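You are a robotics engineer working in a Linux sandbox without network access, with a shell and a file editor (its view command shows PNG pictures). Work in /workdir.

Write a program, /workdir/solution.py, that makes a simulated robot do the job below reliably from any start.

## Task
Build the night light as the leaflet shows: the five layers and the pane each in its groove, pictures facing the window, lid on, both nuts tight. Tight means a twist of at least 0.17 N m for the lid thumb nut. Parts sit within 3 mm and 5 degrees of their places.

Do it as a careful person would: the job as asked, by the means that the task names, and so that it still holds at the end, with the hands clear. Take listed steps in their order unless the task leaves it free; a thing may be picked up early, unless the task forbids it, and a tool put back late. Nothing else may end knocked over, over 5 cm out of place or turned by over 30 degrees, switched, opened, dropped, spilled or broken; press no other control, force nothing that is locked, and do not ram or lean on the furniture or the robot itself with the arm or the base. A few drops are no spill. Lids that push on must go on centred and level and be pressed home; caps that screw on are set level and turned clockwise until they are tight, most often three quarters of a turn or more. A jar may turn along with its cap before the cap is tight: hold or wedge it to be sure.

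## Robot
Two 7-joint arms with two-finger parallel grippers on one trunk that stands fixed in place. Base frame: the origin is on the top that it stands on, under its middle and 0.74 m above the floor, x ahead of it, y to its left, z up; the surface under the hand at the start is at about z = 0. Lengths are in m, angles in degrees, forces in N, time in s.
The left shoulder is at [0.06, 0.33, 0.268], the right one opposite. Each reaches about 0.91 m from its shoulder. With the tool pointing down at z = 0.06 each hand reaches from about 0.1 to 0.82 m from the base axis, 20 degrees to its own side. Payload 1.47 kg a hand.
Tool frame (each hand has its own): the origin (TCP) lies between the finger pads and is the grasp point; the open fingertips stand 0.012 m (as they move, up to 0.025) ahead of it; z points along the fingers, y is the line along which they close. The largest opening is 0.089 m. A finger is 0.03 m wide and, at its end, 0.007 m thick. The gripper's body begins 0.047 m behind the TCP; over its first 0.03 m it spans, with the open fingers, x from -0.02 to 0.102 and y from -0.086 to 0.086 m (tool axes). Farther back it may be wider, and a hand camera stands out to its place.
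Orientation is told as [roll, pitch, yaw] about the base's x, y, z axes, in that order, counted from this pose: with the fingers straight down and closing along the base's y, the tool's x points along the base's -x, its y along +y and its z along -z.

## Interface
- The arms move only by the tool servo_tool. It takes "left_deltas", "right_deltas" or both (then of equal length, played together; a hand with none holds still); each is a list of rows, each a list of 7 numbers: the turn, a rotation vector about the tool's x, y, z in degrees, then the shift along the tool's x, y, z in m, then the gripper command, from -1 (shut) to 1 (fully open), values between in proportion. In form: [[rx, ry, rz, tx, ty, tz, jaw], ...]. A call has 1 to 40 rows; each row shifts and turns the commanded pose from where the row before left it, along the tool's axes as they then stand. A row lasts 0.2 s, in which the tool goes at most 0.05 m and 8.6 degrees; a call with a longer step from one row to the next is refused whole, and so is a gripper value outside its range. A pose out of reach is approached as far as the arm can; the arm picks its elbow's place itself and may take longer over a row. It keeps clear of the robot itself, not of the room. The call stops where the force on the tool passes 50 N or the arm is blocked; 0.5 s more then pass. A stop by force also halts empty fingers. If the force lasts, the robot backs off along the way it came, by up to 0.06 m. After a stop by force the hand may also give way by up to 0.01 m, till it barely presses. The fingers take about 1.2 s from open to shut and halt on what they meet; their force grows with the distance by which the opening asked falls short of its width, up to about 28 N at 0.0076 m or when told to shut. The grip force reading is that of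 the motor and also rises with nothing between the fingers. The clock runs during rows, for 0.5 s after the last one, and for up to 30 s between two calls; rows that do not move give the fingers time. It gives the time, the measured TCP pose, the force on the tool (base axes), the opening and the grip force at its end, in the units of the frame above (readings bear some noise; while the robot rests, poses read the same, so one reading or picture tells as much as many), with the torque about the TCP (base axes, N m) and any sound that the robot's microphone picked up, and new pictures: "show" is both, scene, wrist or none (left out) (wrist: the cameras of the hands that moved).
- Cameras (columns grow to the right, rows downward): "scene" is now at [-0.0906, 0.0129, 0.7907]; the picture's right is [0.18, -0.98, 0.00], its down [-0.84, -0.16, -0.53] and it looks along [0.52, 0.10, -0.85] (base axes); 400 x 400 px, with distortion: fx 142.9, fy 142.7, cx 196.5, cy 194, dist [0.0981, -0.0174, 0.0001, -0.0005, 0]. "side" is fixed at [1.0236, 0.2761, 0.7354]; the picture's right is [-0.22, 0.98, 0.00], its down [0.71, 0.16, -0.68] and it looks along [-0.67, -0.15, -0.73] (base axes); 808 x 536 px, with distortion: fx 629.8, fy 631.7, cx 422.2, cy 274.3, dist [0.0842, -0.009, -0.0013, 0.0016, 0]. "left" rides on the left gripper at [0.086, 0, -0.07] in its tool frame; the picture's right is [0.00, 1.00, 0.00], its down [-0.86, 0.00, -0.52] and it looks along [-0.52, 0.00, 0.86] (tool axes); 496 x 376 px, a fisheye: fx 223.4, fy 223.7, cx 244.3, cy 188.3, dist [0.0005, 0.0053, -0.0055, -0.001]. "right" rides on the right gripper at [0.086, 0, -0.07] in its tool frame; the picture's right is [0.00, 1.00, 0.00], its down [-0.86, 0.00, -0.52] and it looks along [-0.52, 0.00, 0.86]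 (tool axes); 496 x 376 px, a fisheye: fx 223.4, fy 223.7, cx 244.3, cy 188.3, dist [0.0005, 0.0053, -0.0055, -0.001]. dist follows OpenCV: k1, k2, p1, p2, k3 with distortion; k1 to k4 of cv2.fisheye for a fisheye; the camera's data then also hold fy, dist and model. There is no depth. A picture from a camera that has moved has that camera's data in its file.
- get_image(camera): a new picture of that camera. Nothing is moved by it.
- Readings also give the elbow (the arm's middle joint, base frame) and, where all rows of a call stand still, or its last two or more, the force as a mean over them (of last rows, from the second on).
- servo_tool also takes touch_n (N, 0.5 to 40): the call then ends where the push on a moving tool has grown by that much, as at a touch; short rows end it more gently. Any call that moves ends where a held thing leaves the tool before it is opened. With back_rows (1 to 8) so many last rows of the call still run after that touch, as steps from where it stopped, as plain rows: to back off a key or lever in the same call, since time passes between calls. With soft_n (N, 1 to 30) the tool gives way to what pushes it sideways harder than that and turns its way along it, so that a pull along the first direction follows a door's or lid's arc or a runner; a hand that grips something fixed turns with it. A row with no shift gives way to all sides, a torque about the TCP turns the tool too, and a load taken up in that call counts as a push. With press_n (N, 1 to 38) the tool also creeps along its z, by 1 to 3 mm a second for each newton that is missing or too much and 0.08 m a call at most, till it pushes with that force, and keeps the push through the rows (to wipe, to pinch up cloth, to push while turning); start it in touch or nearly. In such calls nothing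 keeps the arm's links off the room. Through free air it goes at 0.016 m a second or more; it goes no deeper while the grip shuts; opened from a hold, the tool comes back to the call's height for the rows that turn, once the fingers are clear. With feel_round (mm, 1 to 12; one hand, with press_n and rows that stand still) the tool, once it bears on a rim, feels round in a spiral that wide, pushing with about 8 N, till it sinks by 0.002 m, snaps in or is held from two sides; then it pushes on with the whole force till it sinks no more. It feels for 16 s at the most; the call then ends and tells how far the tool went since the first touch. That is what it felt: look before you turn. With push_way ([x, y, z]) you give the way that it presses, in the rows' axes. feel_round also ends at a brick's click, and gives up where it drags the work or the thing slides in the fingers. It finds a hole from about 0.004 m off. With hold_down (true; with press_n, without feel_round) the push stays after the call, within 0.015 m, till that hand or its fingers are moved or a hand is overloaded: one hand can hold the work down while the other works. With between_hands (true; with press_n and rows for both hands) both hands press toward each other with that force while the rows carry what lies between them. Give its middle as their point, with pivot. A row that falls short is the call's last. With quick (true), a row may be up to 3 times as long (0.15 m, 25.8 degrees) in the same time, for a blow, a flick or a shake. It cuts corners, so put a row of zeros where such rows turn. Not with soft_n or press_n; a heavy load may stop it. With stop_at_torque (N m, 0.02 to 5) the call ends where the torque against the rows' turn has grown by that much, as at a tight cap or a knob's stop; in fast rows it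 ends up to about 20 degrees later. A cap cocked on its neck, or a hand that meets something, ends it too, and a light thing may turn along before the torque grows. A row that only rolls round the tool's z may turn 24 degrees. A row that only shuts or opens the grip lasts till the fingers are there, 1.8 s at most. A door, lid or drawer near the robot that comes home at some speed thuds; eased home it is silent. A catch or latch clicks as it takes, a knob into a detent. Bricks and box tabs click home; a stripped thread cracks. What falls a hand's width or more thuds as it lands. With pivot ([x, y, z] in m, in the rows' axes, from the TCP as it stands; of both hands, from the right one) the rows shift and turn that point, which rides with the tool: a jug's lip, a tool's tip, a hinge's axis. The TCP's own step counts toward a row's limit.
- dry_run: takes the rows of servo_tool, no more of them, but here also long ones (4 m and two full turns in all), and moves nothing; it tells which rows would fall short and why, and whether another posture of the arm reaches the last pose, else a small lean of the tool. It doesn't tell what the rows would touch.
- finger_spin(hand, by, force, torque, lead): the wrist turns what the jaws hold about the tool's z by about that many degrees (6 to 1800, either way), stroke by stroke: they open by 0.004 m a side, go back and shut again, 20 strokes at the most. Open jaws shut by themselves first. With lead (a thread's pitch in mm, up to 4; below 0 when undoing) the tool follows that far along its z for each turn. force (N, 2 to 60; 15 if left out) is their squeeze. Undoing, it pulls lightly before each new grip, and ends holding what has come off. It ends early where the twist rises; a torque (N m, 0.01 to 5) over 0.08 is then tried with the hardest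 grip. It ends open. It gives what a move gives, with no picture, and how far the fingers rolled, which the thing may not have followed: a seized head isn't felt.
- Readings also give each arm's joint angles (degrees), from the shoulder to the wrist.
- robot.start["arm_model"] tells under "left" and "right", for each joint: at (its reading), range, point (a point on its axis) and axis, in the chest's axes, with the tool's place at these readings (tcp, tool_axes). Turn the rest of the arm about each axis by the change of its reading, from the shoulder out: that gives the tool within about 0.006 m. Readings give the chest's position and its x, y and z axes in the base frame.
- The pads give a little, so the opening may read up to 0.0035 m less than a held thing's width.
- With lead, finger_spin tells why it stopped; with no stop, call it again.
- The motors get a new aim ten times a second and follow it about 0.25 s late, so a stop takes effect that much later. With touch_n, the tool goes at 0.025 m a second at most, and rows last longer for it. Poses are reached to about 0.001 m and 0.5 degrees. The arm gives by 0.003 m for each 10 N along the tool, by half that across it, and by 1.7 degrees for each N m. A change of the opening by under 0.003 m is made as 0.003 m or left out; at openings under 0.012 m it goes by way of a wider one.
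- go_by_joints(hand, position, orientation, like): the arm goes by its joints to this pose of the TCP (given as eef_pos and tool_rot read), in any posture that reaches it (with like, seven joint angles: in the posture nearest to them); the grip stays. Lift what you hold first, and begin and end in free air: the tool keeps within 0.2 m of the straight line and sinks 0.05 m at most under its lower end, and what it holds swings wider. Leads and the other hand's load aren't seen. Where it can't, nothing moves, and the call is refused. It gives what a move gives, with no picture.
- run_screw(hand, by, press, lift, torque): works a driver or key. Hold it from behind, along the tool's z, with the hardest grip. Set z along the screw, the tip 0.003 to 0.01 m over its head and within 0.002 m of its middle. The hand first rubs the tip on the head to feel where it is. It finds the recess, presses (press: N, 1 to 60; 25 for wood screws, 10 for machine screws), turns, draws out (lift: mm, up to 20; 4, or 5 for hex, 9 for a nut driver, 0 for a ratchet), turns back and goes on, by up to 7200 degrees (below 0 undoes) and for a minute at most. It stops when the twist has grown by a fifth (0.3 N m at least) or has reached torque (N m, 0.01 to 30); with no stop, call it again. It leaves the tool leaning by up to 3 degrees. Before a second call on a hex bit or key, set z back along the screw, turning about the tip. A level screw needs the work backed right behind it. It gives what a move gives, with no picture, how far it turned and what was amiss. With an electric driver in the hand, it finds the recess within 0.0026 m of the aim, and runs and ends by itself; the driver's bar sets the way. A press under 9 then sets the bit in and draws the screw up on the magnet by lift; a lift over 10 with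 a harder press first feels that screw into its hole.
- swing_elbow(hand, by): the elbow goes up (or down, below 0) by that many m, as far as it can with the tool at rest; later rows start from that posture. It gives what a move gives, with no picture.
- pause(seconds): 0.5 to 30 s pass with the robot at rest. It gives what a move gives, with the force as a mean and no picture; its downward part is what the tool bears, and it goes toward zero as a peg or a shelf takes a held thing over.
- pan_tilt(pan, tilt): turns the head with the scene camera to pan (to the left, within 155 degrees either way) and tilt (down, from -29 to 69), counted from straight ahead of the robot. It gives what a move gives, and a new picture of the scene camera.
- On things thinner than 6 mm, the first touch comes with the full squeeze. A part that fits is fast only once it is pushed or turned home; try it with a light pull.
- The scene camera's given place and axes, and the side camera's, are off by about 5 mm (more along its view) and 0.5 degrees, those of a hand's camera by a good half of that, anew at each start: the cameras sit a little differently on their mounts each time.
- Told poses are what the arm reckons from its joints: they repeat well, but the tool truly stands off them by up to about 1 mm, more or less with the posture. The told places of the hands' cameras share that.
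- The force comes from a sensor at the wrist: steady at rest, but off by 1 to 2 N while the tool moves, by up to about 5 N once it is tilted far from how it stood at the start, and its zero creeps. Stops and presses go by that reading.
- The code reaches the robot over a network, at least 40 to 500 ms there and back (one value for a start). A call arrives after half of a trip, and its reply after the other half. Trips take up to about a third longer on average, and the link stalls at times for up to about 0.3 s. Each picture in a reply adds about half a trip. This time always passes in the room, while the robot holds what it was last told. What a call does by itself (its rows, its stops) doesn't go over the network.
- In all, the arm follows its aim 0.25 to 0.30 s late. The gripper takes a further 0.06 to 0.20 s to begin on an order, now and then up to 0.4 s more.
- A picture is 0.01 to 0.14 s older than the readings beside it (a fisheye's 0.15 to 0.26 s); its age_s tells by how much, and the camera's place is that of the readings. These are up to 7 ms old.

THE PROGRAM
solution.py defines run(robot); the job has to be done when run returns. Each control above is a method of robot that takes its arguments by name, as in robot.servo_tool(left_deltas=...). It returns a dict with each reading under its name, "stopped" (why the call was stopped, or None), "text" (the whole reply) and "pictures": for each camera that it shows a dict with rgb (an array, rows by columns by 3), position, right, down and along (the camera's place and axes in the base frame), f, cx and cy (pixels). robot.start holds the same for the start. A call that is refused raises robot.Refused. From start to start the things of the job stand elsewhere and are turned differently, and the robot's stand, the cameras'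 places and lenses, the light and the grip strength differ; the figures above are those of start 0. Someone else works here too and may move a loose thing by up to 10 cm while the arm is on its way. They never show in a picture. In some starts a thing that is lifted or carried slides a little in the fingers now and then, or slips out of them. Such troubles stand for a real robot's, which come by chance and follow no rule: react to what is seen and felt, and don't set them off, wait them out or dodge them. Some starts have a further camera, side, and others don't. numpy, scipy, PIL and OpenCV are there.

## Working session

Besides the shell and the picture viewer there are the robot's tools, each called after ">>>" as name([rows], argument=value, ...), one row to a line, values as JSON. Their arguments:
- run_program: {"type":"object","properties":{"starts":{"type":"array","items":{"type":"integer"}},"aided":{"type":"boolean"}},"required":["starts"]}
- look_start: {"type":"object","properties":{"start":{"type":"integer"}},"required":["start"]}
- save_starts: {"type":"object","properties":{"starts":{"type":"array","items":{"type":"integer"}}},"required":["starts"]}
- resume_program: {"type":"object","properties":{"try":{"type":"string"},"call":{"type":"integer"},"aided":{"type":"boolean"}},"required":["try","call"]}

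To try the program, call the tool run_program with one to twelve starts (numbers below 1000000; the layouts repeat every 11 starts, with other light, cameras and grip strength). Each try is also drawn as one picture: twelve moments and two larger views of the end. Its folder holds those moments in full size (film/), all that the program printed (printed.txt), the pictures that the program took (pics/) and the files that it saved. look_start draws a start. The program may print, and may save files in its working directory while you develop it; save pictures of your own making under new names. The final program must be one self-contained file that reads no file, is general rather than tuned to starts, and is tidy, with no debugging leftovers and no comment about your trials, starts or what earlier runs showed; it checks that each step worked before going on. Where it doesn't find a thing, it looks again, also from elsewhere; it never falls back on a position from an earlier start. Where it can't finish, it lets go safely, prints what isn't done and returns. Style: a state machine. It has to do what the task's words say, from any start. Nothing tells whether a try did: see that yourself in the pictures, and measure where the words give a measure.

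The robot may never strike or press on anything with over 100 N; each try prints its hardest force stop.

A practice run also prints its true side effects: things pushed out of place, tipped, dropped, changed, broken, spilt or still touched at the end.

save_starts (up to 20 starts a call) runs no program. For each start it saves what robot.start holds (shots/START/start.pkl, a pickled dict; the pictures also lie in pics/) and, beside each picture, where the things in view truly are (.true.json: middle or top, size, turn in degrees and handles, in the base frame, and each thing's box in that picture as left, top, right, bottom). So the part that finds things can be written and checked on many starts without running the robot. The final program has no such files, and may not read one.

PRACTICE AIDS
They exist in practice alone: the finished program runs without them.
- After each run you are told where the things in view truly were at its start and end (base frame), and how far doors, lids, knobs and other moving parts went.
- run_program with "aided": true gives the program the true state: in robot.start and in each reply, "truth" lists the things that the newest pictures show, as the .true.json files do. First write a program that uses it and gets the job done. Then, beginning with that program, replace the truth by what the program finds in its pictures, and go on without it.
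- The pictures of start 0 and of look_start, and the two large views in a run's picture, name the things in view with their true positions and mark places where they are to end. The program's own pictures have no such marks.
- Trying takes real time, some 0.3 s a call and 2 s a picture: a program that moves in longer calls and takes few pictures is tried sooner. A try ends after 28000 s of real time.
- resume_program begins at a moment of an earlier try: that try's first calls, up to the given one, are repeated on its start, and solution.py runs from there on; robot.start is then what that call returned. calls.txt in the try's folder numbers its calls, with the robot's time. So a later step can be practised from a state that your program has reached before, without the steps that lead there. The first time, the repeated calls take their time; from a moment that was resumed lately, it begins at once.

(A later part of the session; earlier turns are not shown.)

>>> run_program(starts=[143,1001,151,152,157,158,159,160,161,162,163,164])

```text
start 143: the program ran to its end; ended at 524 s after 446 calls; force stops 0; side effects: none; picture: runs/085_start143/film.png
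truly, at the start (base frame, m): night light case middle [0.457, 0.146, 0.066], turned 177.0 degrees; sky layer middle [0.67, 0.134, 0.054], turned -180.0 degrees; mountain layer middle [0.67, 0.02, 0.054], turned -180.0 degrees; forest layer middle [0.67, 0.21, 0.054], turned -180.0 degrees; cottage layer middle [0.67, 0.058, 0.054], turned -180.0 degrees; meadow layer middle [0.67, 0.172, 0.054], turned -180.0 degrees; night light pane middle [0.67, 0.096, 0.054], turned -180.0 degrees; lamp lid middle [0.184, 0.079, 0.03], turned 168.0 degrees; lid thumb nut middle [0.246, 0.178, 0.013], turned 78.0 degrees; lid thumb nut middle [0.168, 0.195, 0.013], turned 78.0 degrees; night light leaflet middle [0.458, -0.155, 0.133], turned 172.0 degrees; lamp lid board middle [0.193, 0.123, 0.008], turned 168.0 degrees; layer rack middle [0.67, 0.115, 0.008], turned -180.0 degrees
truly, at the end (base frame, m): night light case middle [0.457, 0.146, 0.066], turned 178.0 degrees; sky layer middle [0.456, 0.109, 0.062], turned 178.0 degrees; mountain layer middle [0.457, 0.124, 0.062], turned 178.0 degrees; forest layer middle [0.457, 0.139, 0.062], turned 177.0 degrees; cottage layer middle [0.458, 0.154, 0.062], turned 178.0 degrees; meadow layer middle [0.459, 0.169, 0.062], turned 177.0 degrees; night light pane middle [0.459, 0.184, 0.062], turned 177.0 degrees; lamp lid middle [0.458, 0.147, 0.126], turned -2.0 degrees; lid thumb nut middle [0.265, 0.218, 0.011], turned -134.0 degrees; lid thumb nut middle [0.168, 0.195, 0.013], turned 78.0 degrees; night light leaflet middle [0.458, -0.155, 0.133], turned 172.0 degrees
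mountain layer, PICK: it slipped out of the fingers
lid, AIM: it doesn't sit in the hand as it should
lid, AIM: it doesn't sit in the hand as it should
first nut, PICK: it slipped out of the fingers
first nut, PICK: it isn't where it was
first nut, PICK: it isn't where it was
first nut, PICK: it isn't where it was
first nut, PICK: it isn't where it was
first nut, PICK: it isn't where it was
first nut, PICK: it isn't where it was
first nut, PICK: it isn't where it was
first nut, PICK: it isn't where it was
Not done: first nut, second nut

start 1001: the program ran to its end; ended at 705 s after 381 calls; force stops 0; side effects: none; picture: runs/085_start1001/film.png
truly, at the start (base frame, m): night light case middle [0.457, 0.146, 0.066], turned 177.0 degrees; sky layer middle [0.67, 0.134, 0.054], turned 180.0 degrees; mountain layer middle [0.67, 0.02, 0.054], turned -180.0 degrees; forest layer middle [0.67, 0.21, 0.054], turned 180.0 degrees; cottage layer middle [0.67, 0.058, 0.054], turned 180.0 degrees; meadow layer middle [0.67, 0.172, 0.054], turned 180.0 degrees; night light pane middle [0.67, 0.096, 0.054], turned 180.0 degrees; lamp lid middle [0.184, 0.079, 0.03], turned 167.0 degrees; lid thumb nut middle [0.247, 0.178, 0.013], turned 77.0 degrees; lid thumb nut middle [0.168, 0.195, 0.013], turned 77.0 degrees; night light leaflet middle [0.458, -0.155, 0.133], turned 172.0 degrees; lamp lid board middle [0.193, 0.123, 0.008], turned 167.0 degrees; layer rack middle [0.67, 0.115, 0.008], turned 180.0 degrees
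truly, at the end (base frame, m): night light case middle [0.458, 0.144, 0.066], turned 175.0 degrees; sky layer middle [0.455, 0.108, 0.062], turned 175.0 degrees; mountain layer middle [0.457, 0.122, 0.062], turned 175.0 degrees; forest layer middle [0.458, 0.137, 0.062], turned 175.0 degrees; cottage layer middle [0.459, 0.152, 0.062], turned 175.0 degrees; meadow layer middle [0.461, 0.167, 0.062], turned 175.0 degrees; night light pane middle [0.461, 0.182, 0.062], turned 175.0 degrees; lamp lid middle [0.458, 0.144, 0.126], turned -5.0 degrees; lid thumb nut middle [0.539, 0.138, 0.127], turned -121.0 degrees; lid thumb nut middle [0.377, 0.151, 0.127], turned 56.0 degrees; night light leaflet middle [0.458, -0.155, 0.133], turned 172.0 degrees

start 151: the program ran to its end; ended at 819 s after 415 calls; force stops 0; side effects: none; picture: runs/085_start151/film.png
truly, at the start (base frame, m): night light case middle [0.446, 0.155, 0.066], turned -167.0 degrees; sky layer middle [0.652, 0.13, 0.054], turned -176.0 degrees; mountain layer middle [0.661, 0.017, 0.054], turned -176.0 degrees; forest layer middle [0.646, 0.206, 0.054], turned -176.0 degrees; cottage layer middle [0.658, 0.055, 0.054], turned -176.0 degrees; meadow layer middle [0.649, 0.168, 0.054], turned -176.0 degrees; night light pane middle [0.655, 0.093, 0.054], turned -176.0 degrees; lamp lid middle [0.192, 0.085, 0.03], turned 168.0 degrees; lid thumb nut middle [0.255, 0.184, 0.013], turned 78.0 degrees; lid thumb nut middle [0.177, 0.201, 0.013], turned 78.0 degrees; night light leaflet middle [0.381, -0.151, 0.133], turned -179.0 degrees; lamp lid board middle [0.202, 0.129, 0.008], turned 168.0 degrees
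truly, at the end (base frame, m): night light case middle [0.446, 0.154, 0.066], turned -168.0 degrees; sky layer middle [0.455, 0.118, 0.062], turned -168.0 degrees; mountain layer middle [0.451, 0.133, 0.062], turned -168.0 degrees; forest layer middle [0.447, 0.147, 0.062], turned -168.0 degrees; cottage layer middle [0.444, 0.162, 0.062], turned -168.0 degrees; meadow layer middle [0.44, 0.177, 0.062], turned -168.0 degrees; night light pane middle [0.437, 0.191, 0.062], turned -168.0 degrees; lamp lid middle [0.446, 0.154, 0.126], turned 12.0 degrees; lid thumb nut middle [0.525, 0.172, 0.127], turned -116.0 degrees; lid thumb nut middle [0.367, 0.137, 0.127], turned 63.0 degrees; night light leaflet middle [0.381, -0.151, 0.133], turned -179.0 degrees
sky layer, PICK: it slipped out of the fingers
mountain layer, PICK: it slipped out of the fingers

start 152: the program ran to its end; ended at 786 s after 390 calls; force stops 0; side effects: none; picture: runs/085_start152/film.png
truly, at the start (base frame, m): night light case middle [0.451, 0.111, 0.066], turned 155.0 degrees; sky layer middle [0.67, 0.134, 0.054], turned -180.0 degrees; mountain layer middle [0.67, 0.02, 0.054], turned -180.0 degrees; forest layer middle [0.67, 0.21, 0.054], turned -180.0 degrees; cottage layer middle [0.67, 0.058, 0.054], turned -180.0 degrees; meadow layer middle [0.67, 0.172, 0.054], turned -180.0 degrees; night light pane middle [0.67, 0.096, 0.054], turned -180.0 degrees; lamp lid middle [0.183, 0.108, 0.03], turned 173.0 degrees; lid thumb nut middle [0.237, 0.212, 0.013], turned 83.0 degrees; lid thumb nut middle [0.158, 0.222, 0.013], turned 83.0 degrees; night light leaflet middle [0.307, -0.126, 0.133], turned 178.0 degrees; lamp lid board middle [0.189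, 0.152, 0.008], turned 173.0 degrees
truly, at the end (base frame, m): night light case middle [0.451, 0.111, 0.066], turned 155.0 degrees; sky layer middle [0.435, 0.078, 0.062], turned 155.0 degrees; mountain layer middle [0.442, 0.091, 0.062], turned 155.0 degrees; forest layer middle [0.447, 0.105, 0.062], turned 155.0 degrees; cottage layer middle [0.455, 0.118, 0.062], turned 155.0 degrees; meadow layer middle [0.461, 0.131, 0.062], turned 155.0 degrees; night light pane middle [0.468, 0.145, 0.062], turned 155.0 degrees; lamp lid middle [0.452, 0.112, 0.126], turned -25.0 degrees; lid thumb nut middle [0.378, 0.146, 0.127], turned 36.0 degrees; lid thumb nut middle [0.524, 0.077, 0.127], turned -138.0 degrees; night light leaflet middle [0.307, -0.126, 0.133], turned 178.0 degrees
first nut, PICK: the fingers didn't get hold of it

start 157: the program ran to its end; ended at 780 s after 389 calls; force stops 0; side effects: none; picture: runs/085_start157/film.png
truly, at the start (base frame, m): night light case middle [0.462, 0.128, 0.066], turned -162.0 degrees; sky layer middle [0.67, 0.137, 0.054], turned -179.0 degrees; mountain layer middle [0.672, 0.023, 0.054], turned -179.0 degrees; forest layer middle [0.669, 0.213, 0.054], turned -179.0 degrees; cottage layer middle [0.671, 0.061, 0.054], turned -179.0 degrees; meadow layer middle [0.669, 0.175, 0.054], turned -179.0 degrees; night light pane middle [0.671, 0.099, 0.054], turned -179.0 degrees; lamp lid middle [0.24, 0.124, 0.03], turned -174.0 degrees; lid thumb nut middle [0.268, 0.237, 0.013], turned 96.0 degrees; lid thumb nut middle [0.189, 0.229, 0.013], turned 96.0 degrees; night light leaflet middle [0.422, -0.156, 0.133], turned -175.0 degrees; lamp lid board middle [0.236, 0.169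, 0.008], turned -174.0 degrees; layer rack middle [0.67, 0.118, 0.008], turned -179.0 degrees
truly, at the end (base frame, m): night light case middle [0.463, 0.128, 0.066], turned -163.0 degrees; sky layer middle [0.474, 0.093, 0.062], turned -163.0 degrees; mountain layer middle [0.47, 0.107, 0.062], turned -163.0 degrees; forest layer middle [0.465, 0.122, 0.062], turned -163.0 degrees; cottage layer middle [0.46, 0.136, 0.062], turned -163.0 degrees; meadow layer middle [0.455, 0.15, 0.062], turned -163.0 degrees; night light pane middle [0.452, 0.164, 0.062], turned -163.0 degrees; lamp lid middle [0.463, 0.128, 0.126], turned 17.0 degrees; lid thumb nut middle [0.54, 0.153, 0.127], turned -78.0 degrees; lid thumb nut middle [0.385, 0.104, 0.127], turned 99.0 degrees; night light leaflet middle [0.422, -0.156, 0.133], turned -175.0 degrees

start 158: the program ran to its end; ended at 833 s after 375 calls; force stops 0; side effects: none; picture: runs/085_start158/film.png
truly, at the start (base frame, m): night light case middle [0.453, 0.132, 0.066], turned 150.0 degrees; sky layer middle [0.67, 0.134, 0.054], turned -180.0 degrees; mountain layer middle [0.67, 0.02, 0.054], turned -180.0 degrees; forest layer middle [0.67, 0.21, 0.054], turned -180.0 degrees; cottage layer middle [0.67, 0.058, 0.054], turned -180.0 degrees; meadow layer middle [0.67, 0.172, 0.054], turned -180.0 degrees; night light pane middle [0.67, 0.096, 0.054], turned -180.0 degrees; lamp lid middle [0.206, 0.102, 0.03], turned -171.0 degrees; lid thumb nut middle [0.228, 0.217, 0.013], turned 99.0 degrees; lid thumb nut middle [0.149, 0.204, 0.013], turned 99.0 degrees; night light leaflet middle [0.42, -0.158, 0.133], turned 179.0 degrees; lamp lid board middle [0.199, 0.147,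 0.008], turned -171.0 degrees
truly, at the end (base frame, m): night light case middle [0.453, 0.132, 0.066], turned 150.0 degrees; sky layer middle [0.434, 0.099, 0.062], turned 150.0 degrees; mountain layer middle [0.442, 0.112, 0.062], turned 150.0 degrees; forest layer middle [0.449, 0.125, 0.062], turned 150.0 degrees; cottage layer middle [0.456, 0.139, 0.062], turned 150.0 degrees; meadow layer middle [0.465, 0.151, 0.062], turned 150.0 degrees; night light pane middle [0.472, 0.164, 0.062], turned 150.0 degrees; lamp lid middle [0.453, 0.132, 0.126], turned -30.0 degrees; lid thumb nut middle [0.383, 0.172, 0.127], turned 55.0 degrees; lid thumb nut middle [0.524, 0.092, 0.127], turned -121.0 degrees; night light leaflet middle [0.42, -0.158, 0.133], turned 179.0 degrees

start 159: the program ran to its end; ended at 853 s after 417 calls; force stops 0; side effects: none; picture: runs/085_start159/film.png
truly, at the start (base frame, m): night light case middle [0.449, 0.146, 0.066], turned -167.0 degrees; sky layer middle [0.67, 0.134, 0.054], turned 180.0 degrees; mountain layer middle [0.67, 0.02, 0.054], turned -180.0 degrees; forest layer middle [0.67, 0.21, 0.054], turned 180.0 degrees; cottage layer middle [0.67, 0.058, 0.054], turned 180.0 degrees; meadow layer middle [0.67, 0.172, 0.054], turned 180.0 degrees; night light pane middle [0.67, 0.096, 0.054], turned 180.0 degrees; lamp lid middle [0.18, 0.067, 0.03], turned 171.0 degrees; lid thumb nut middle [0.237, 0.17, 0.013], turned 81.0 degrees; lid thumb nut middle [0.157, 0.182, 0.013], turned 81.0 degrees; night light leaflet middle [0.495, -0.162, 0.133], turned 171.0 degrees; lamp lid board middle [0.187, 0.112, 0.008], turned 171.0 degrees; layer rack middle [0.67, 0.115, 0.008], turned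 180.0 degrees
truly, at the end (base frame, m): night light case middle [0.448, 0.144, 0.066], turned -168.0 degrees; sky layer middle [0.456, 0.107, 0.062], turned -168.0 degrees; mountain layer middle [0.453, 0.122, 0.062], turned -168.0 degrees; forest layer middle [0.449, 0.136, 0.062], turned -168.0 degrees; cottage layer middle [0.446, 0.151, 0.062], turned -168.0 degrees; meadow layer middle [0.443, 0.167, 0.062], turned -168.0 degrees; night light pane middle [0.442, 0.181, 0.062], turned -168.0 degrees; lamp lid middle [0.448, 0.144, 0.126], turned 12.0 degrees; lid thumb nut middle [0.528, 0.161, 0.127], turned -102.0 degrees; lid thumb nut middle [0.369, 0.128, 0.127], turned 76.0 degrees; night light leaflet middle [0.495, -0.162, 0.133], turned 171.0 degrees
forest layer, PICK: it slipped out of the fingers

start 160: the program ran to its end; ended at 765 s after 381 calls; force stops 0; side effects: none; picture: runs/085_start160/film.png
truly, at the start (base frame, m): night light case middle [0.457, 0.167, 0.066], turned 176.0 degrees; sky layer middle [0.67, 0.134, 0.054], turned -180.0 degrees; mountain layer middle [0.67, 0.02, 0.054], turned -180.0 degrees; forest layer middle [0.67, 0.21, 0.054], turned -180.0 degrees; cottage layer middle [0.67, 0.058, 0.054], turned -180.0 degrees; meadow layer middle [0.67, 0.172, 0.054], turned -180.0 degrees; night light pane middle [0.67, 0.096, 0.054], turned -180.0 degrees; lamp lid middle [0.229, 0.093, 0.03], turned -165.0 degrees; lid thumb nut middle [0.24, 0.209, 0.013], turned 105.0 degrees; lid thumb nut middle [0.162, 0.189, 0.013], turned 105.0 degrees; night light leaflet middle [0.403, -0.158, 0.133], turned 179.0 degrees; lamp lid board middle [0.218, 0.136, 0.008], turned -165.0 degrees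; layer rack middle [0.67, 0.115, 0.008], turned -180.0 degrees
truly, at the end (base frame, m): night light case middle [0.457, 0.164, 0.066], turned 174.0 degrees; sky layer middle [0.453, 0.126, 0.062], turned 174.0 degrees; mountain layer middle [0.454, 0.142, 0.062], turned 174.0 degrees; forest layer middle [0.456, 0.157, 0.062], turned 174.0 degrees; cottage layer middle [0.458, 0.171, 0.062], turned 174.0 degrees; meadow layer middle [0.459, 0.187, 0.062], turned 174.0 degrees; night light pane middle [0.462, 0.202, 0.062], turned 174.0 degrees; lamp lid middle [0.457, 0.165, 0.126], turned -6.0 degrees; lid thumb nut middle [0.538, 0.155, 0.127], turned -87.0 degrees; lid thumb nut middle [0.377, 0.173, 0.127], turned 94.0 degrees; night light leaflet middle [0.403, -0.158, 0.133], turned 179.0 degrees

start 161: the program ran to its end; ended at 813 s after 386 calls; force stops 0; side effects: none; picture: runs/085_start161/film.png
truly, at the start (base frame, m): night light case middle [0.435, 0.118, 0.066], turned 178.0 degrees; sky layer middle [0.67, 0.134, 0.054], turned -180.0 degrees; mountain layer middle [0.67, 0.02, 0.054], turned -180.0 degrees; forest layer middle [0.67, 0.21, 0.054], turned -180.0 degrees; cottage layer middle [0.67, 0.058, 0.054], turned -180.0 degrees; meadow layer middle [0.67, 0.172, 0.054], turned -180.0 degrees; night light pane middle [0.67, 0.096, 0.054], turned -180.0 degrees; lamp lid middle [0.182, 0.103, 0.03], turned 166.0 degrees; lid thumb nut middle [0.247, 0.201, 0.013], turned 76.0 degrees; lid thumb nut middle [0.169, 0.22, 0.013], turned 76.0 degrees; night light leaflet middle [0.405, -0.153, 0.133], turned -179.0 degrees; lamp lid board middle [0.193, 0.147, 0.008], turned 166.0 degrees
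truly, at the end (base frame, m): night light case middle [0.435, 0.117, 0.066], turned 177.0 degrees; sky layer middle [0.434, 0.079, 0.062], turned 177.0 degrees; mountain layer middle [0.435, 0.094, 0.062], turned 177.0 degrees; forest layer middle [0.435, 0.11, 0.062], turned 177.0 degrees; cottage layer middle [0.435, 0.124, 0.062], turned 177.0 degrees; meadow layer middle [0.436, 0.14, 0.062], turned 177.0 degrees; night light pane middle [0.437, 0.154, 0.062], turned 177.0 degrees; lamp lid middle [0.435, 0.117, 0.126], turned -3.0 degrees; lid thumb nut middle [0.516, 0.112, 0.127], turned -129.0 degrees; lid thumb nut middle [0.355, 0.121, 0.127], turned 58.0 degrees; night light leaflet middle [0.405, -0.153, 0.133], turned -179.0 degrees

start 162: the program ran to its end; ended at 881 s after 503 calls; force stops 0; side effects: none; picture: runs/085_start162/film.png
truly, at the start (base frame, m): night light case middle [0.446, 0.155, 0.066], turned -167.0 degrees; sky layer middle [0.652, 0.13, 0.054], turned -176.0 degrees; mountain layer middle [0.661, 0.017, 0.054], turned -176.0 degrees; forest layer middle [0.646, 0.206, 0.054], turned -176.0 degrees; cottage layer middle [0.658, 0.055, 0.054], turned -176.0 degrees; meadow layer middle [0.649, 0.168, 0.054], turned -176.0 degrees; night light pane middle [0.655, 0.093, 0.054], turned -176.0 degrees; lamp lid middle [0.192, 0.085, 0.03], turned 168.0 degrees; lid thumb nut middle [0.255, 0.184, 0.013], turned 78.0 degrees; lid thumb nut middle [0.177, 0.201, 0.013], turned 78.0 degrees; night light leaflet middle [0.381, -0.151, 0.133], turned -179.0 degrees; lamp lid board middle [0.202, 0.129, 0.008], turned 168.0 degrees; layer rack middle [0.653, 0.112, 0.008], turned -176.0 degrees
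truly, at the end (base frame, m): night light case middle [0.444, 0.156, 0.066], turned -171.0 degrees; sky layer middle [0.45, 0.119, 0.062], turned -171.0 degrees; mountain layer middle [0.447, 0.134, 0.062], turned -171.0 degrees; forest layer middle [0.446, 0.148, 0.062], turned -171.0 degrees; cottage layer middle [0.443, 0.163, 0.062], turned -171.0 degrees; meadow layer middle [0.441, 0.178, 0.062], turned -170.0 degrees; night light pane middle [0.439, 0.193, 0.062], turned -171.0 degrees; lamp lid middle [0.445, 0.156, 0.126], turned 9.0 degrees; lid thumb nut middle [0.524, 0.169, 0.127], turned -110.0 degrees; lid thumb nut middle [0.364, 0.143, 0.127], turned 15.0 degrees; night light leaflet middle [0.381, -0.151, 0.133], turned -179.0 degrees
second nut, PICK: it slipped out of the fingers
second nut, RIGHT: the right hand has no room to right it
second nut, RIGHT: the fingers didn't get hold of it
second nut, RIGHT: the fingers didn't get hold of it

start 163: the program ran to its end; ended at 891 s after 393 calls; force stops 0; side effects: none; picture: runs/085_start163/film.png
truly, at the start (base frame, m): night light case middle [0.451, 0.111, 0.066], turned 155.0 degrees; sky layer middle [0.67, 0.134, 0.054], turned 180.0 degrees; mountain layer middle [0.67, 0.02, 0.054], turned -180.0 degrees; forest layer middle [0.67, 0.21, 0.054], turned 180.0 degrees; cottage layer middle [0.67, 0.058, 0.054], turned 180.0 degrees; meadow layer middle [0.67, 0.172, 0.054], turned 180.0 degrees; night light pane middle [0.67, 0.096, 0.054], turned 180.0 degrees; lamp lid middle [0.183, 0.108, 0.03], turned 173.0 degrees; lid thumb nut middle [0.237, 0.212, 0.013], turned 83.0 degrees; lid thumb nut middle [0.158, 0.222, 0.013], turned 83.0 degrees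; night light leaflet middle [0.307, -0.126, 0.133], turned 178.0 degrees; lamp lid board middle [0.189, 0.152, 0.008], turned 173.0 degrees
truly, at the end (base frame, m): night light case middle [0.45, 0.111, 0.066], turned 154.0 degrees; sky layer middle [0.433, 0.077, 0.062], turned 154.0 degrees; mountain layer middle [0.44, 0.091, 0.062], turned 154.0 degrees; forest layer middle [0.447, 0.103, 0.062], turned 154.0 degrees; cottage layer middle [0.453, 0.117, 0.062], turned 154.0 degrees; meadow layer middle [0.459, 0.131, 0.062], turned 154.0 degrees; night light pane middle [0.465, 0.145, 0.062], turned 154.0 degrees; lamp lid middle [0.45, 0.111, 0.126], turned -26.0 degrees; lid thumb nut middle [0.523, 0.076, 0.127], turned -138.0 degrees; lid thumb nut middle [0.377, 0.146, 0.127], turned 40.0 degrees; night light leaflet middle [0.307, -0.126, 0.133], turned 178.0 degrees
pane, AIM: it doesn't sit in the hand as it should

start 164: the program ran to its end; ended at 866 s after 398 calls; force stops 0; side effects: none; picture: runs/085_start164/film.png
truly, at the start (base frame, m): night light case middle [0.432, 0.175, 0.066], turned -179.0 degrees; sky layer middle [0.67, 0.134, 0.054], turned 180.0 degrees; mountain layer middle [0.67, 0.02, 0.054], turned -180.0 degrees; forest layer middle [0.67, 0.21, 0.054], turned 180.0 degrees; cottage layer middle [0.67, 0.058, 0.054], turned 180.0 degrees; meadow layer middle [0.67, 0.172, 0.054], turned 180.0 degrees; night light pane middle [0.67, 0.096, 0.054], turned 180.0 degrees; lamp lid middle [0.185, 0.081, 0.03], turned 168.0 degrees; lid thumb nut middle [0.248, 0.18, 0.013], turned 78.0 degrees; lid thumb nut middle [0.169, 0.197, 0.013], turned 78.0 degrees; night light leaflet middle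 [0.495, -0.138, 0.133], turned 173.0 degrees; lamp lid board middle [0.195, 0.125, 0.008], turned 168.0 degrees
truly, at the end (base frame, m): night light case middle [0.432, 0.173, 0.066], turned 180.0 degrees; sky layer middle [0.433, 0.135, 0.062], turned 180.0 degrees; mountain layer middle [0.433, 0.15, 0.062], turned 180.0 degrees; forest layer middle [0.432, 0.165, 0.062], turned 180.0 degrees; cottage layer middle [0.432, 0.18, 0.062], turned 180.0 degrees; meadow layer middle [0.433, 0.196, 0.062], turned 180.0 degrees; night light pane middle [0.433, 0.21, 0.062], turned 180.0 degrees; lamp lid middle [0.432, 0.173, 0.126], turned 0.0 degrees; lid thumb nut middle [0.351, 0.173, 0.127], turned 64.0 degrees; lid thumb nut middle [0.513, 0.173, 0.127], turned -116.0 degrees; night light leaflet middle [0.495, -0.138, 0.133], turned 173.0 degrees
```

```bash
cd /workdir && n=$(grep -n "first nut FIND" runs/085_start143/log.txt | sed -n 2p | cut -d: -f1); sed -n "$((n-5)),$((n+28))p" runs/085_start143/log.txt | cut -c1-150; echo; grep -A22 "lid AIM" runs/085_start143/log.txt | cut -c1-130 | head -34; echo; n=$(grep -n "second nut FIND" runs/085_start162/log.txt | sed -n 2p | cut -d: -f1); sed -n "$((n)),$((n+150))p" runs/085_start162/log.txt | grep -vE "fit (lid|case)|parked" | cut -c1-120 | head -90
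```

```text
 442.4 #340     felt True [246.3 177.6  32.5] y0.2 r[0.1 0.2] goal z 33.0
 443.8 #341     jaws 0.0 0.0243 T 0.0
 443.8 #341     grip [-0.23  0.   13.39] [0. 0. 0.]
 446.4 #343     stop [0.247, 0.178, 0.107] [-0.1, 0.0, -0.1] F [-0.2, 0.0, -0.6] [0.0, -0.05, 0.0] w 0.0 J7 -81.7 stopped in row 4 (right hand): the h
 446.4 #343 TROUBLE it slipped out of the fingers -> FIND
 446.4 #343 first nut FIND
 448.0 #344     jaws 0.05 0.0501 T 0.0
 451.5 #350   look 56 right [332.8 176.8 179.7] y-0.0 r[ 0.  -0.1]
 451.5 #350     fit nut [56] [265.  216.8  19.5] y-0.0 r[0. 0.] sup 0.62 
 453.8 #355   look 57 right [350.9 216.6 180.1] y-0.0 r[ 0.  -0.1]
 453.8 #355     fit nut [57] [265.1 217.1  19.5] y-0.0 r[0. 0.] sup 1.00 
 453.8 #356 first nut PICK
 457.6 #360   look 58 right [265.1 217.3  68.2] y-0.0 r[ 0.  -0.1]
 457.6 #360     fit nut [57, 58] [265.1 217.4  17.4] y-0.0 r[0. 0.] sup 0.44 
 457.6 #360 TROUBLE it isn't where it was -> FIND
 457.6 #360 first nut FIND
 458.5 #361     jaws 0.05 0.0501 T 0.0
 462.2 #367   look 59 right [351.2 216.8 179.8] y-0.0 r[ 0.  -0.1]
 462.2 #367     fit nut [59] [265.3 217.4  19.5] y-0.0 r[0. 0.] sup 0.91 
 462.2 #368 first nut PICK
 465.9 #372   look 60 right [265.6 216.7  68. ] y-0.0 r[ 0.  -0.1]
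 465.9 #372     fit nut [59, 60] [265.3 217.4  18.2] y-0.0 r[0. 0.] sup 0.44 
 465.9 #372 TROUBLE it isn't where it was -> FIND
 465.9 #372 first nut FIND
 466.8 #373     jaws 0.05 0.0501 T 0.0
 470.5 #379   look 61 right [351.3 217.2 180.3] y-0.0 r[ 0.  -0.1]
 470.5 #379     fit nut [61] [265.2 217.5  19.5] y-0.0 r[0. 0.] sup 1.00 
 470.5 #380 first nut PICK
 474.3 #384   look 62 right [265.4 217.1  68.3] y-0.0 r[ 0.  -0.1]
 474.3 #384     fit nut [61, 62] [265.2 217.5  16.5] y-0.0 r[0. 0.] sup 0.41 
 474.3 #384 TROUBLE it isn't where it was -> FIND
 474.3 #384 first nut FIND
 475.2 #385     jaws 0.05 0.0501 T 0.0
 478.7 #391   look 63 right [351.5 217.3 180. ] y-0.0 r[ 0.  -0.1]

 371.9 #285 lid AIM
 378.1 #288   look 46 right [421.6 146.3 238.3] y177.8 r[-0.1  0.3]
 378.1 #288     fit case [46] [456.9 146.4  -0.1] y-2.5 r[0. 0.] sup 0.99 
 381.2 #291   look 47 right [456.5 145.4 182.5] y177.8 r[-0.2  0.3]
 381.2 #291     fit lid [47] [440.3 145.9 142.6] y177.9 r[0.4 0.4] sup 0.45 
 381.2 #291 TROUBLE it doesn't sit in the hand as it should -> AIM
 381.2 #291 lid AIM
 384.3 #295   look 48 right [421.5 147.2 237.2] y177.8 r[-0.2  0.3]
 384.3 #295     fit case [48] [456.7 146.4  -0.1] y-2.5 r[0. 0.] sup 0.99 
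 387.5 #298   look 49 right [456.5 145.3 182.3] y177.8 r[-0.2  0.3]
 387.5 #298     fit lid [49] [448.4 145.4 142.2] y177.8 r[0.3 0.4] sup 0.50 
 387.5 #298 TROUBLE it doesn't sit in the hand as it should -> AIM
 387.5 #298 lid AIM
 390.7 #302   look 50 right [421.2 147.2 237.2] y177.8 r[-0.2  0.3]
 390.7 #302     fit case [50] [456.9 146.6  -0. ] y-2.5 r[0. 0.] sup 0.97 
 393.9 #305   look 51 right [456.5 145.3 181.8] y177.8 r[-0.2  0.3]
 393.9 #305     fit lid [51] [457.  145.  141.8] y177.8 r[0.5 0.2] sup 1.00 
 393.9 #305     grip [ 0.69  0.04 40.05] [-0.09 -0.3   0.01]
 400.0 #309     settled [ 0.1 -0.3  0.1  0.3] [456.  146.8 179.8] y177.3 r[0.4 0.1]
 400.0 #309 lid PLACE
 403.0 #310     stop [0.4564, 0.1469, 0.1522] [0.1, 0.4, 177.8] F [0.1, -0.1, -1.4] [-0.01, 0.03, 0.0] w 0.0339 J7 26.3 stopped in
 404.2 #311     stop [0.456, 0.1468, 0.1518] [0.0, 0.3, 177.8] F [0.7, 0.1, 0.0] [0.02, 0.12, -0.02] w 0.0339 J7 26.1 stopped in r
 404.2 #311     felt False [456.  146.8 151.8] y177.8 r[0.3 0. ] goal z 146.0
 405.4 #312     jaws 0.05 0.0504 T 0.01
 405.4 #312 lid CHECK
 407.0 #314   parked [500.5 420.1 419.7] y-180.0 r[-0.1  0.1] [19.8, -3.2, -30.0, 88.3, -1.5, 94.5, -10.3] [0.096, 0.345, 0.563]
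 409.0 #315     short [0.4566, 0.1466, 0.3728] [0.2, 0.2, 177.3] [-117.6, -52.0, 118.0, 22.8, 49.9, 115.1, 42.7] 
 412.5 #316   parked [ 420.4 -330.3  419.8] y-89.9 r[ 0.1 -0.1] [-21.7, -21.0, 16.1, 105.2, 5.8, 95.1, -96.2] [0.012, -0.2951, 0.5
 421.6 #320   look 52 right [441.5 147.1 209.4] y177.7 r[0.1 0.3]
 421.6 #320     fit lid [52] [457.4 146.4 111.5] y-2.1 r[0. 0.] sup 0.96 
 421.6 #320 lid NEXT
 421.6 #320 first nut FIND
 423.2 #321     jaws 0.05 0.0504 T 0.02
 423.2 #321     fit nut [44] [168.1 196.3  19. ] y-0.0 r[0. 0.] sup 0.53 

 587.4 #350 second nut FIND
 589.1 #351     jaws 0.05 0.0499 T 0.0
 592.4 #357   look 55 right [264.  201.2 180. ] y-0.1 r[-0.1  0.1]
 592.4 #357     fit nut [55] [144.9 177.6  18.4] y-0.0 r[0. 0.] sup 0.62 
 595.1 #362   look 56 right [231.4 177.8 179.5] y-0.1 r[-0.1  0.1]
 595.1 #362     fit nut [56] [144.1 177.1  18.4] y-0.0 r[0. 0.] sup 0.75 
 595.1 #363 second nut PICK
 598.8 #367   look 57 right [144.1 177.2  67. ] y0.0 r[-0.1  0.1]
 598.8 #367     fit nut [56, 57] [144.1 177.3  14.2] y-0.0 r[0. 0.] sup 0.81 
 598.8 #367     fit hole [57] [144.1 177.3  19.6] y-0.0 r[0. 0.] sup 0.50 
 598.8 #367     fit hole [57] [144.1 177.3  19.6] y-0.0 r[0. 0.] sup 0.50 
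 598.8 #367 second nut RIGHT
 598.8 #368 TROUBLE the right hand has no room to right it -> FIND
 598.8 #368 second nut FIND
 610.0 #374     jaws 0.05 0.0504 T 0.01
 614.4 #379   look 58 left [230.6 175.9 180.8] y0.4 r[0.2 0.1]
 614.4 #379     fit nut [58] [143.1 177.2  19. ] y-0.0 r[0. 0.] sup 1.00 
 614.4 #380 second nut PICK
 618.5 #384   look 59 left [143.6 175.6  68.3] y0.4 r[0.2 0.1]
 618.5 #384     fit nut [58, 59] [143.2 177.3  15. ] y-0.0 r[0. 0.] sup 1.00 
 618.5 #384     fit hole [59] [143.2 177.3  19.9] y-0.0 r[0. 0.] sup 0.38 
 618.5 #384     fit hole [59] [143.2 177.3  19.8] y-0.0 r[0. 0.] sup 0.38 
 618.5 #384 second nut RIGHT
 630.3 #392     stop [0.1456, 0.1757, 0.043] [-0.1, -25.1, -179.6] F [-0.3, -0.3, 1.3] [-0.05, -0.07, 0.0] w 0.0504 J7 4
 631.4 #393     stop [0.1457, 0.1757, 0.0431] [0.0, -25.2, -179.6] F [-0.3, -0.2, 1.7] [-0.02, -0.06, -0.02] w 0.0504 J7
 631.4 #393     felt False [145.7 175.7  43.1] y-179.6 r[-25.2   0. ] goal z 32.7
 633.0 #394     jaws 0.0 0.0 T 0.0
 635.5 #395     jaws 0.05 0.0499 T 0.0
 635.5 #395 TROUBLE the fingers didn't get hold of it -> FIND
 635.5 #395 second nut FIND
 636.4 #396     jaws 0.05 0.0499 T -0.01
 644.9 #402   look 60 left [228.3 177.  179.8] y-0.1 r[0. 0.]
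 644.9 #402     fit nut [60] [141.3 174.4  19. ] y-0.0 r[0. 0.] sup 1.00 
 644.9 #403 second nut PICK
 648.9 #407   look 61 left [140.9 174.1  67.3] y-0.1 r[ 0.  -0.1]
 648.9 #407     fit nut [60, 61] [141.5 174.2  15. ] y-0.0 r[0. 0.] sup 0.91 
 648.9 #407     fit hole [61] [141.5 174.2  18.5] y-0.0 r[0. 0.] sup 0.81 
 648.9 #407     fit hole [61] [141.5 174.2  18.4] y-0.0 r[0. 0.] sup 0.62 
 648.9 #407 second nut RIGHT
 660.3 #415     stop [0.1433, 0.1735, 0.0429] [0.1, -24.8, 179.6] F [-0.4, 0.0, 1.9] [-0.06, -0.05, 0.0] w 0.0499 J7 43.
 661.4 #416     stop [0.1431, 0.1738, 0.0429] [0.1, -24.8, 179.6] F [-0.7, 0.2, 2.3] [-0.04, -0.02, -0.03] w 0.0499 J7 4
 661.4 #416     felt False [143.1 173.8  42.9] y179.6 r[-24.8   0.1] goal z 32.8
 663.1 #417     jaws 0.0 0.0121 T -0.03
 665.0 #418     jaws 0.05 0.0504 T -0.02
 665.0 #418 TROUBLE the fingers didn't get hold of it -> FIND
 665.0 #418 second nut FIND
 665.9 #419     jaws 0.05 0.0504 T -0.02
 674.4 #425   look 62 left [227.4 175.1 179.6] y0.1 r[0.2 0. ]
 674.4 #425     fit nut [62] [143.1 167.2  19. ] y-0.0 r[0. 0.] sup 1.00 
 676.9 #430   look 63 left [229.  168.  179.8] y0.1 r[0.2 0. ]
 676.9 #430     fit nut [63] [143.1 166.8  19. ] y-0.0 r[0. 0.] sup 0.91 
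 676.9 #431 second nut PICK
 680.8 #435   look 64 left [142.5 167.5  67.7] y0.1 r[0.2 0. ]
 680.8 #435     fit nut [63, 64] [143.5 167.1  14.4] y-0.0 r[0. 0.] sup 1.00 
 680.8 #435     fit hole [64] [143.5 167.1  17.9] y-0.0 r[0. 0.] sup 0.56 
 680.8 #435     fit hole [64] [143.5 167.1  18. ] y-0.0 r[0. 0.] sup 0.56 
 680.8 #435 second nut RIGHT
 694.3 #441     stop [0.1457, 0.169, 0.0331] [-0.2, -24.9, -134.9] F [0.3, -0.2, 0.9] [0.03, -0.04, 0.01] w 0.0508 J7 11
 695.5 #442     stop [0.145, 0.1685, 0.0335] [-0.2, -24.9, -134.9] F [0.1, -0.3, 0.9] [0.03, 0.0, -0.01] w 0.0508 J7 116
 695.5 #442     felt False [145.  168.5  33.5] y-135.0 r[-24.9  -0.2] goal z 32.1
 696.9 #443     jaws 0.0 0.0231 T 0.08
 708.7 #447     stop [0.448, 0.3469, 0.0269] [0.0, 55.0, 90.3] F [-0.1, 0.2, 0.9] [0.03, -0.02, 0.05] w 0.0231 J7 -81.7 
 709.9 #448     stop [0.4479, 0.3468, 0.0269] [0.0, 55.1, 90.3] F [-0.1, 0.0, 0.9] [0.04, -0.02, 0.04] w 0.0231 J7 -81.7
 709.9 #448     felt False [447.9 346.8  26.9] y90.3 r[55.1  0. ] goal z 17.2
 711.1 #449     jaws 0.05 0.0504 T 0.05
 712.0 #450 second nut FIND
 712.8 #451     jaws 0.05 0.0504 T 0.02
 719.3 #457   look 65 left [535.  323.7 179.9] y-0.1 r[0.4 0.1]
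 719.3 #457     fit nut [65] [448.1 342.4  19. ] y-0.0 r[0. 0.] sup 0.88 
 721.7 #462   look 66 left [534.4 342.5 179.6] y-0.1 r[0.4 0.1]
 721.7 #462     fit nut [66] [448.  343.1  19. ] y-0.0 r[0. 0.] sup 1.00 
 721.7 #463 second nut PICK
 725.8 #467   look 67 left [447.9 343.   67.4] y-0.2 r[0.1 0. ]
 725.8 #467     fit nut [66, 67] [448.2 343.2  13.7] y-0.0 r[0. 0.] sup 0.84 
 725.8 #467     fit hole [67] [448.2 343.2  13.9] y-0.0 r[0. 0.] sup 1.00 
 725.8 #467     fit hole [67] [448.2 343.2  14. ] y-0.0 r[0. 0.] sup 1.00 
 727.7 #468     settled [ 0.1 -0.3] [448.4 342.9  41.9] y-0.2 r[0.1 0. ]
 729.0 #469     felt True [447.9 342.5  27.4] y-0.1 r[0.1 0. ] goal z 27.2
 730.5 #470     jaws 0.0 0.0231 T 0.0
 730.5 #470     grip [-0.63  0.   13.69] [0. 0. 0.]
 735.0 #472 second nut AIM
 738.7 #475   look 68 left [453.1 155.7 184.8] y10.6 r[-0.1  0. ]
 738.7 #475     fit stud [68] [367.6 138.7 132. ] y10.9 r[0. 0.] sup 1.00 
 738.7 #475     fit hole [68] [453.7 155.8 171.2] y10.6 r[0.1 0. ] sup 1.00 
 746.1 #480     settled [ 0.3 -0.3] [367.4 138.3 163.5] y10.8 r[0.2 0.1]
 746.1 #480 second nut PLACE
 748.3 #481     stop [0.3672, 0.1387, 0.1516] [0.2, 0.2, 10.8] F [0.2, 0.3, 1.1] [0.0, 0.0, 0.01] w 0.0231 J7 -89.3 stop
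 749.5 #482     stop [0.3671, 0.1387, 0.1516] [0.0, -0.1, 10.7] F [-0.3, 0.4, 1.0] [-0.01, -0.09, -0.01] w 0.0231 J7 -89
 749.5 #482     felt False [367.1 138.7 151.6] y10.7 r[-0.1  0. ] goal z 146.6
 750.8 #483     jaws 0.034 0.0343 T 0.0
```

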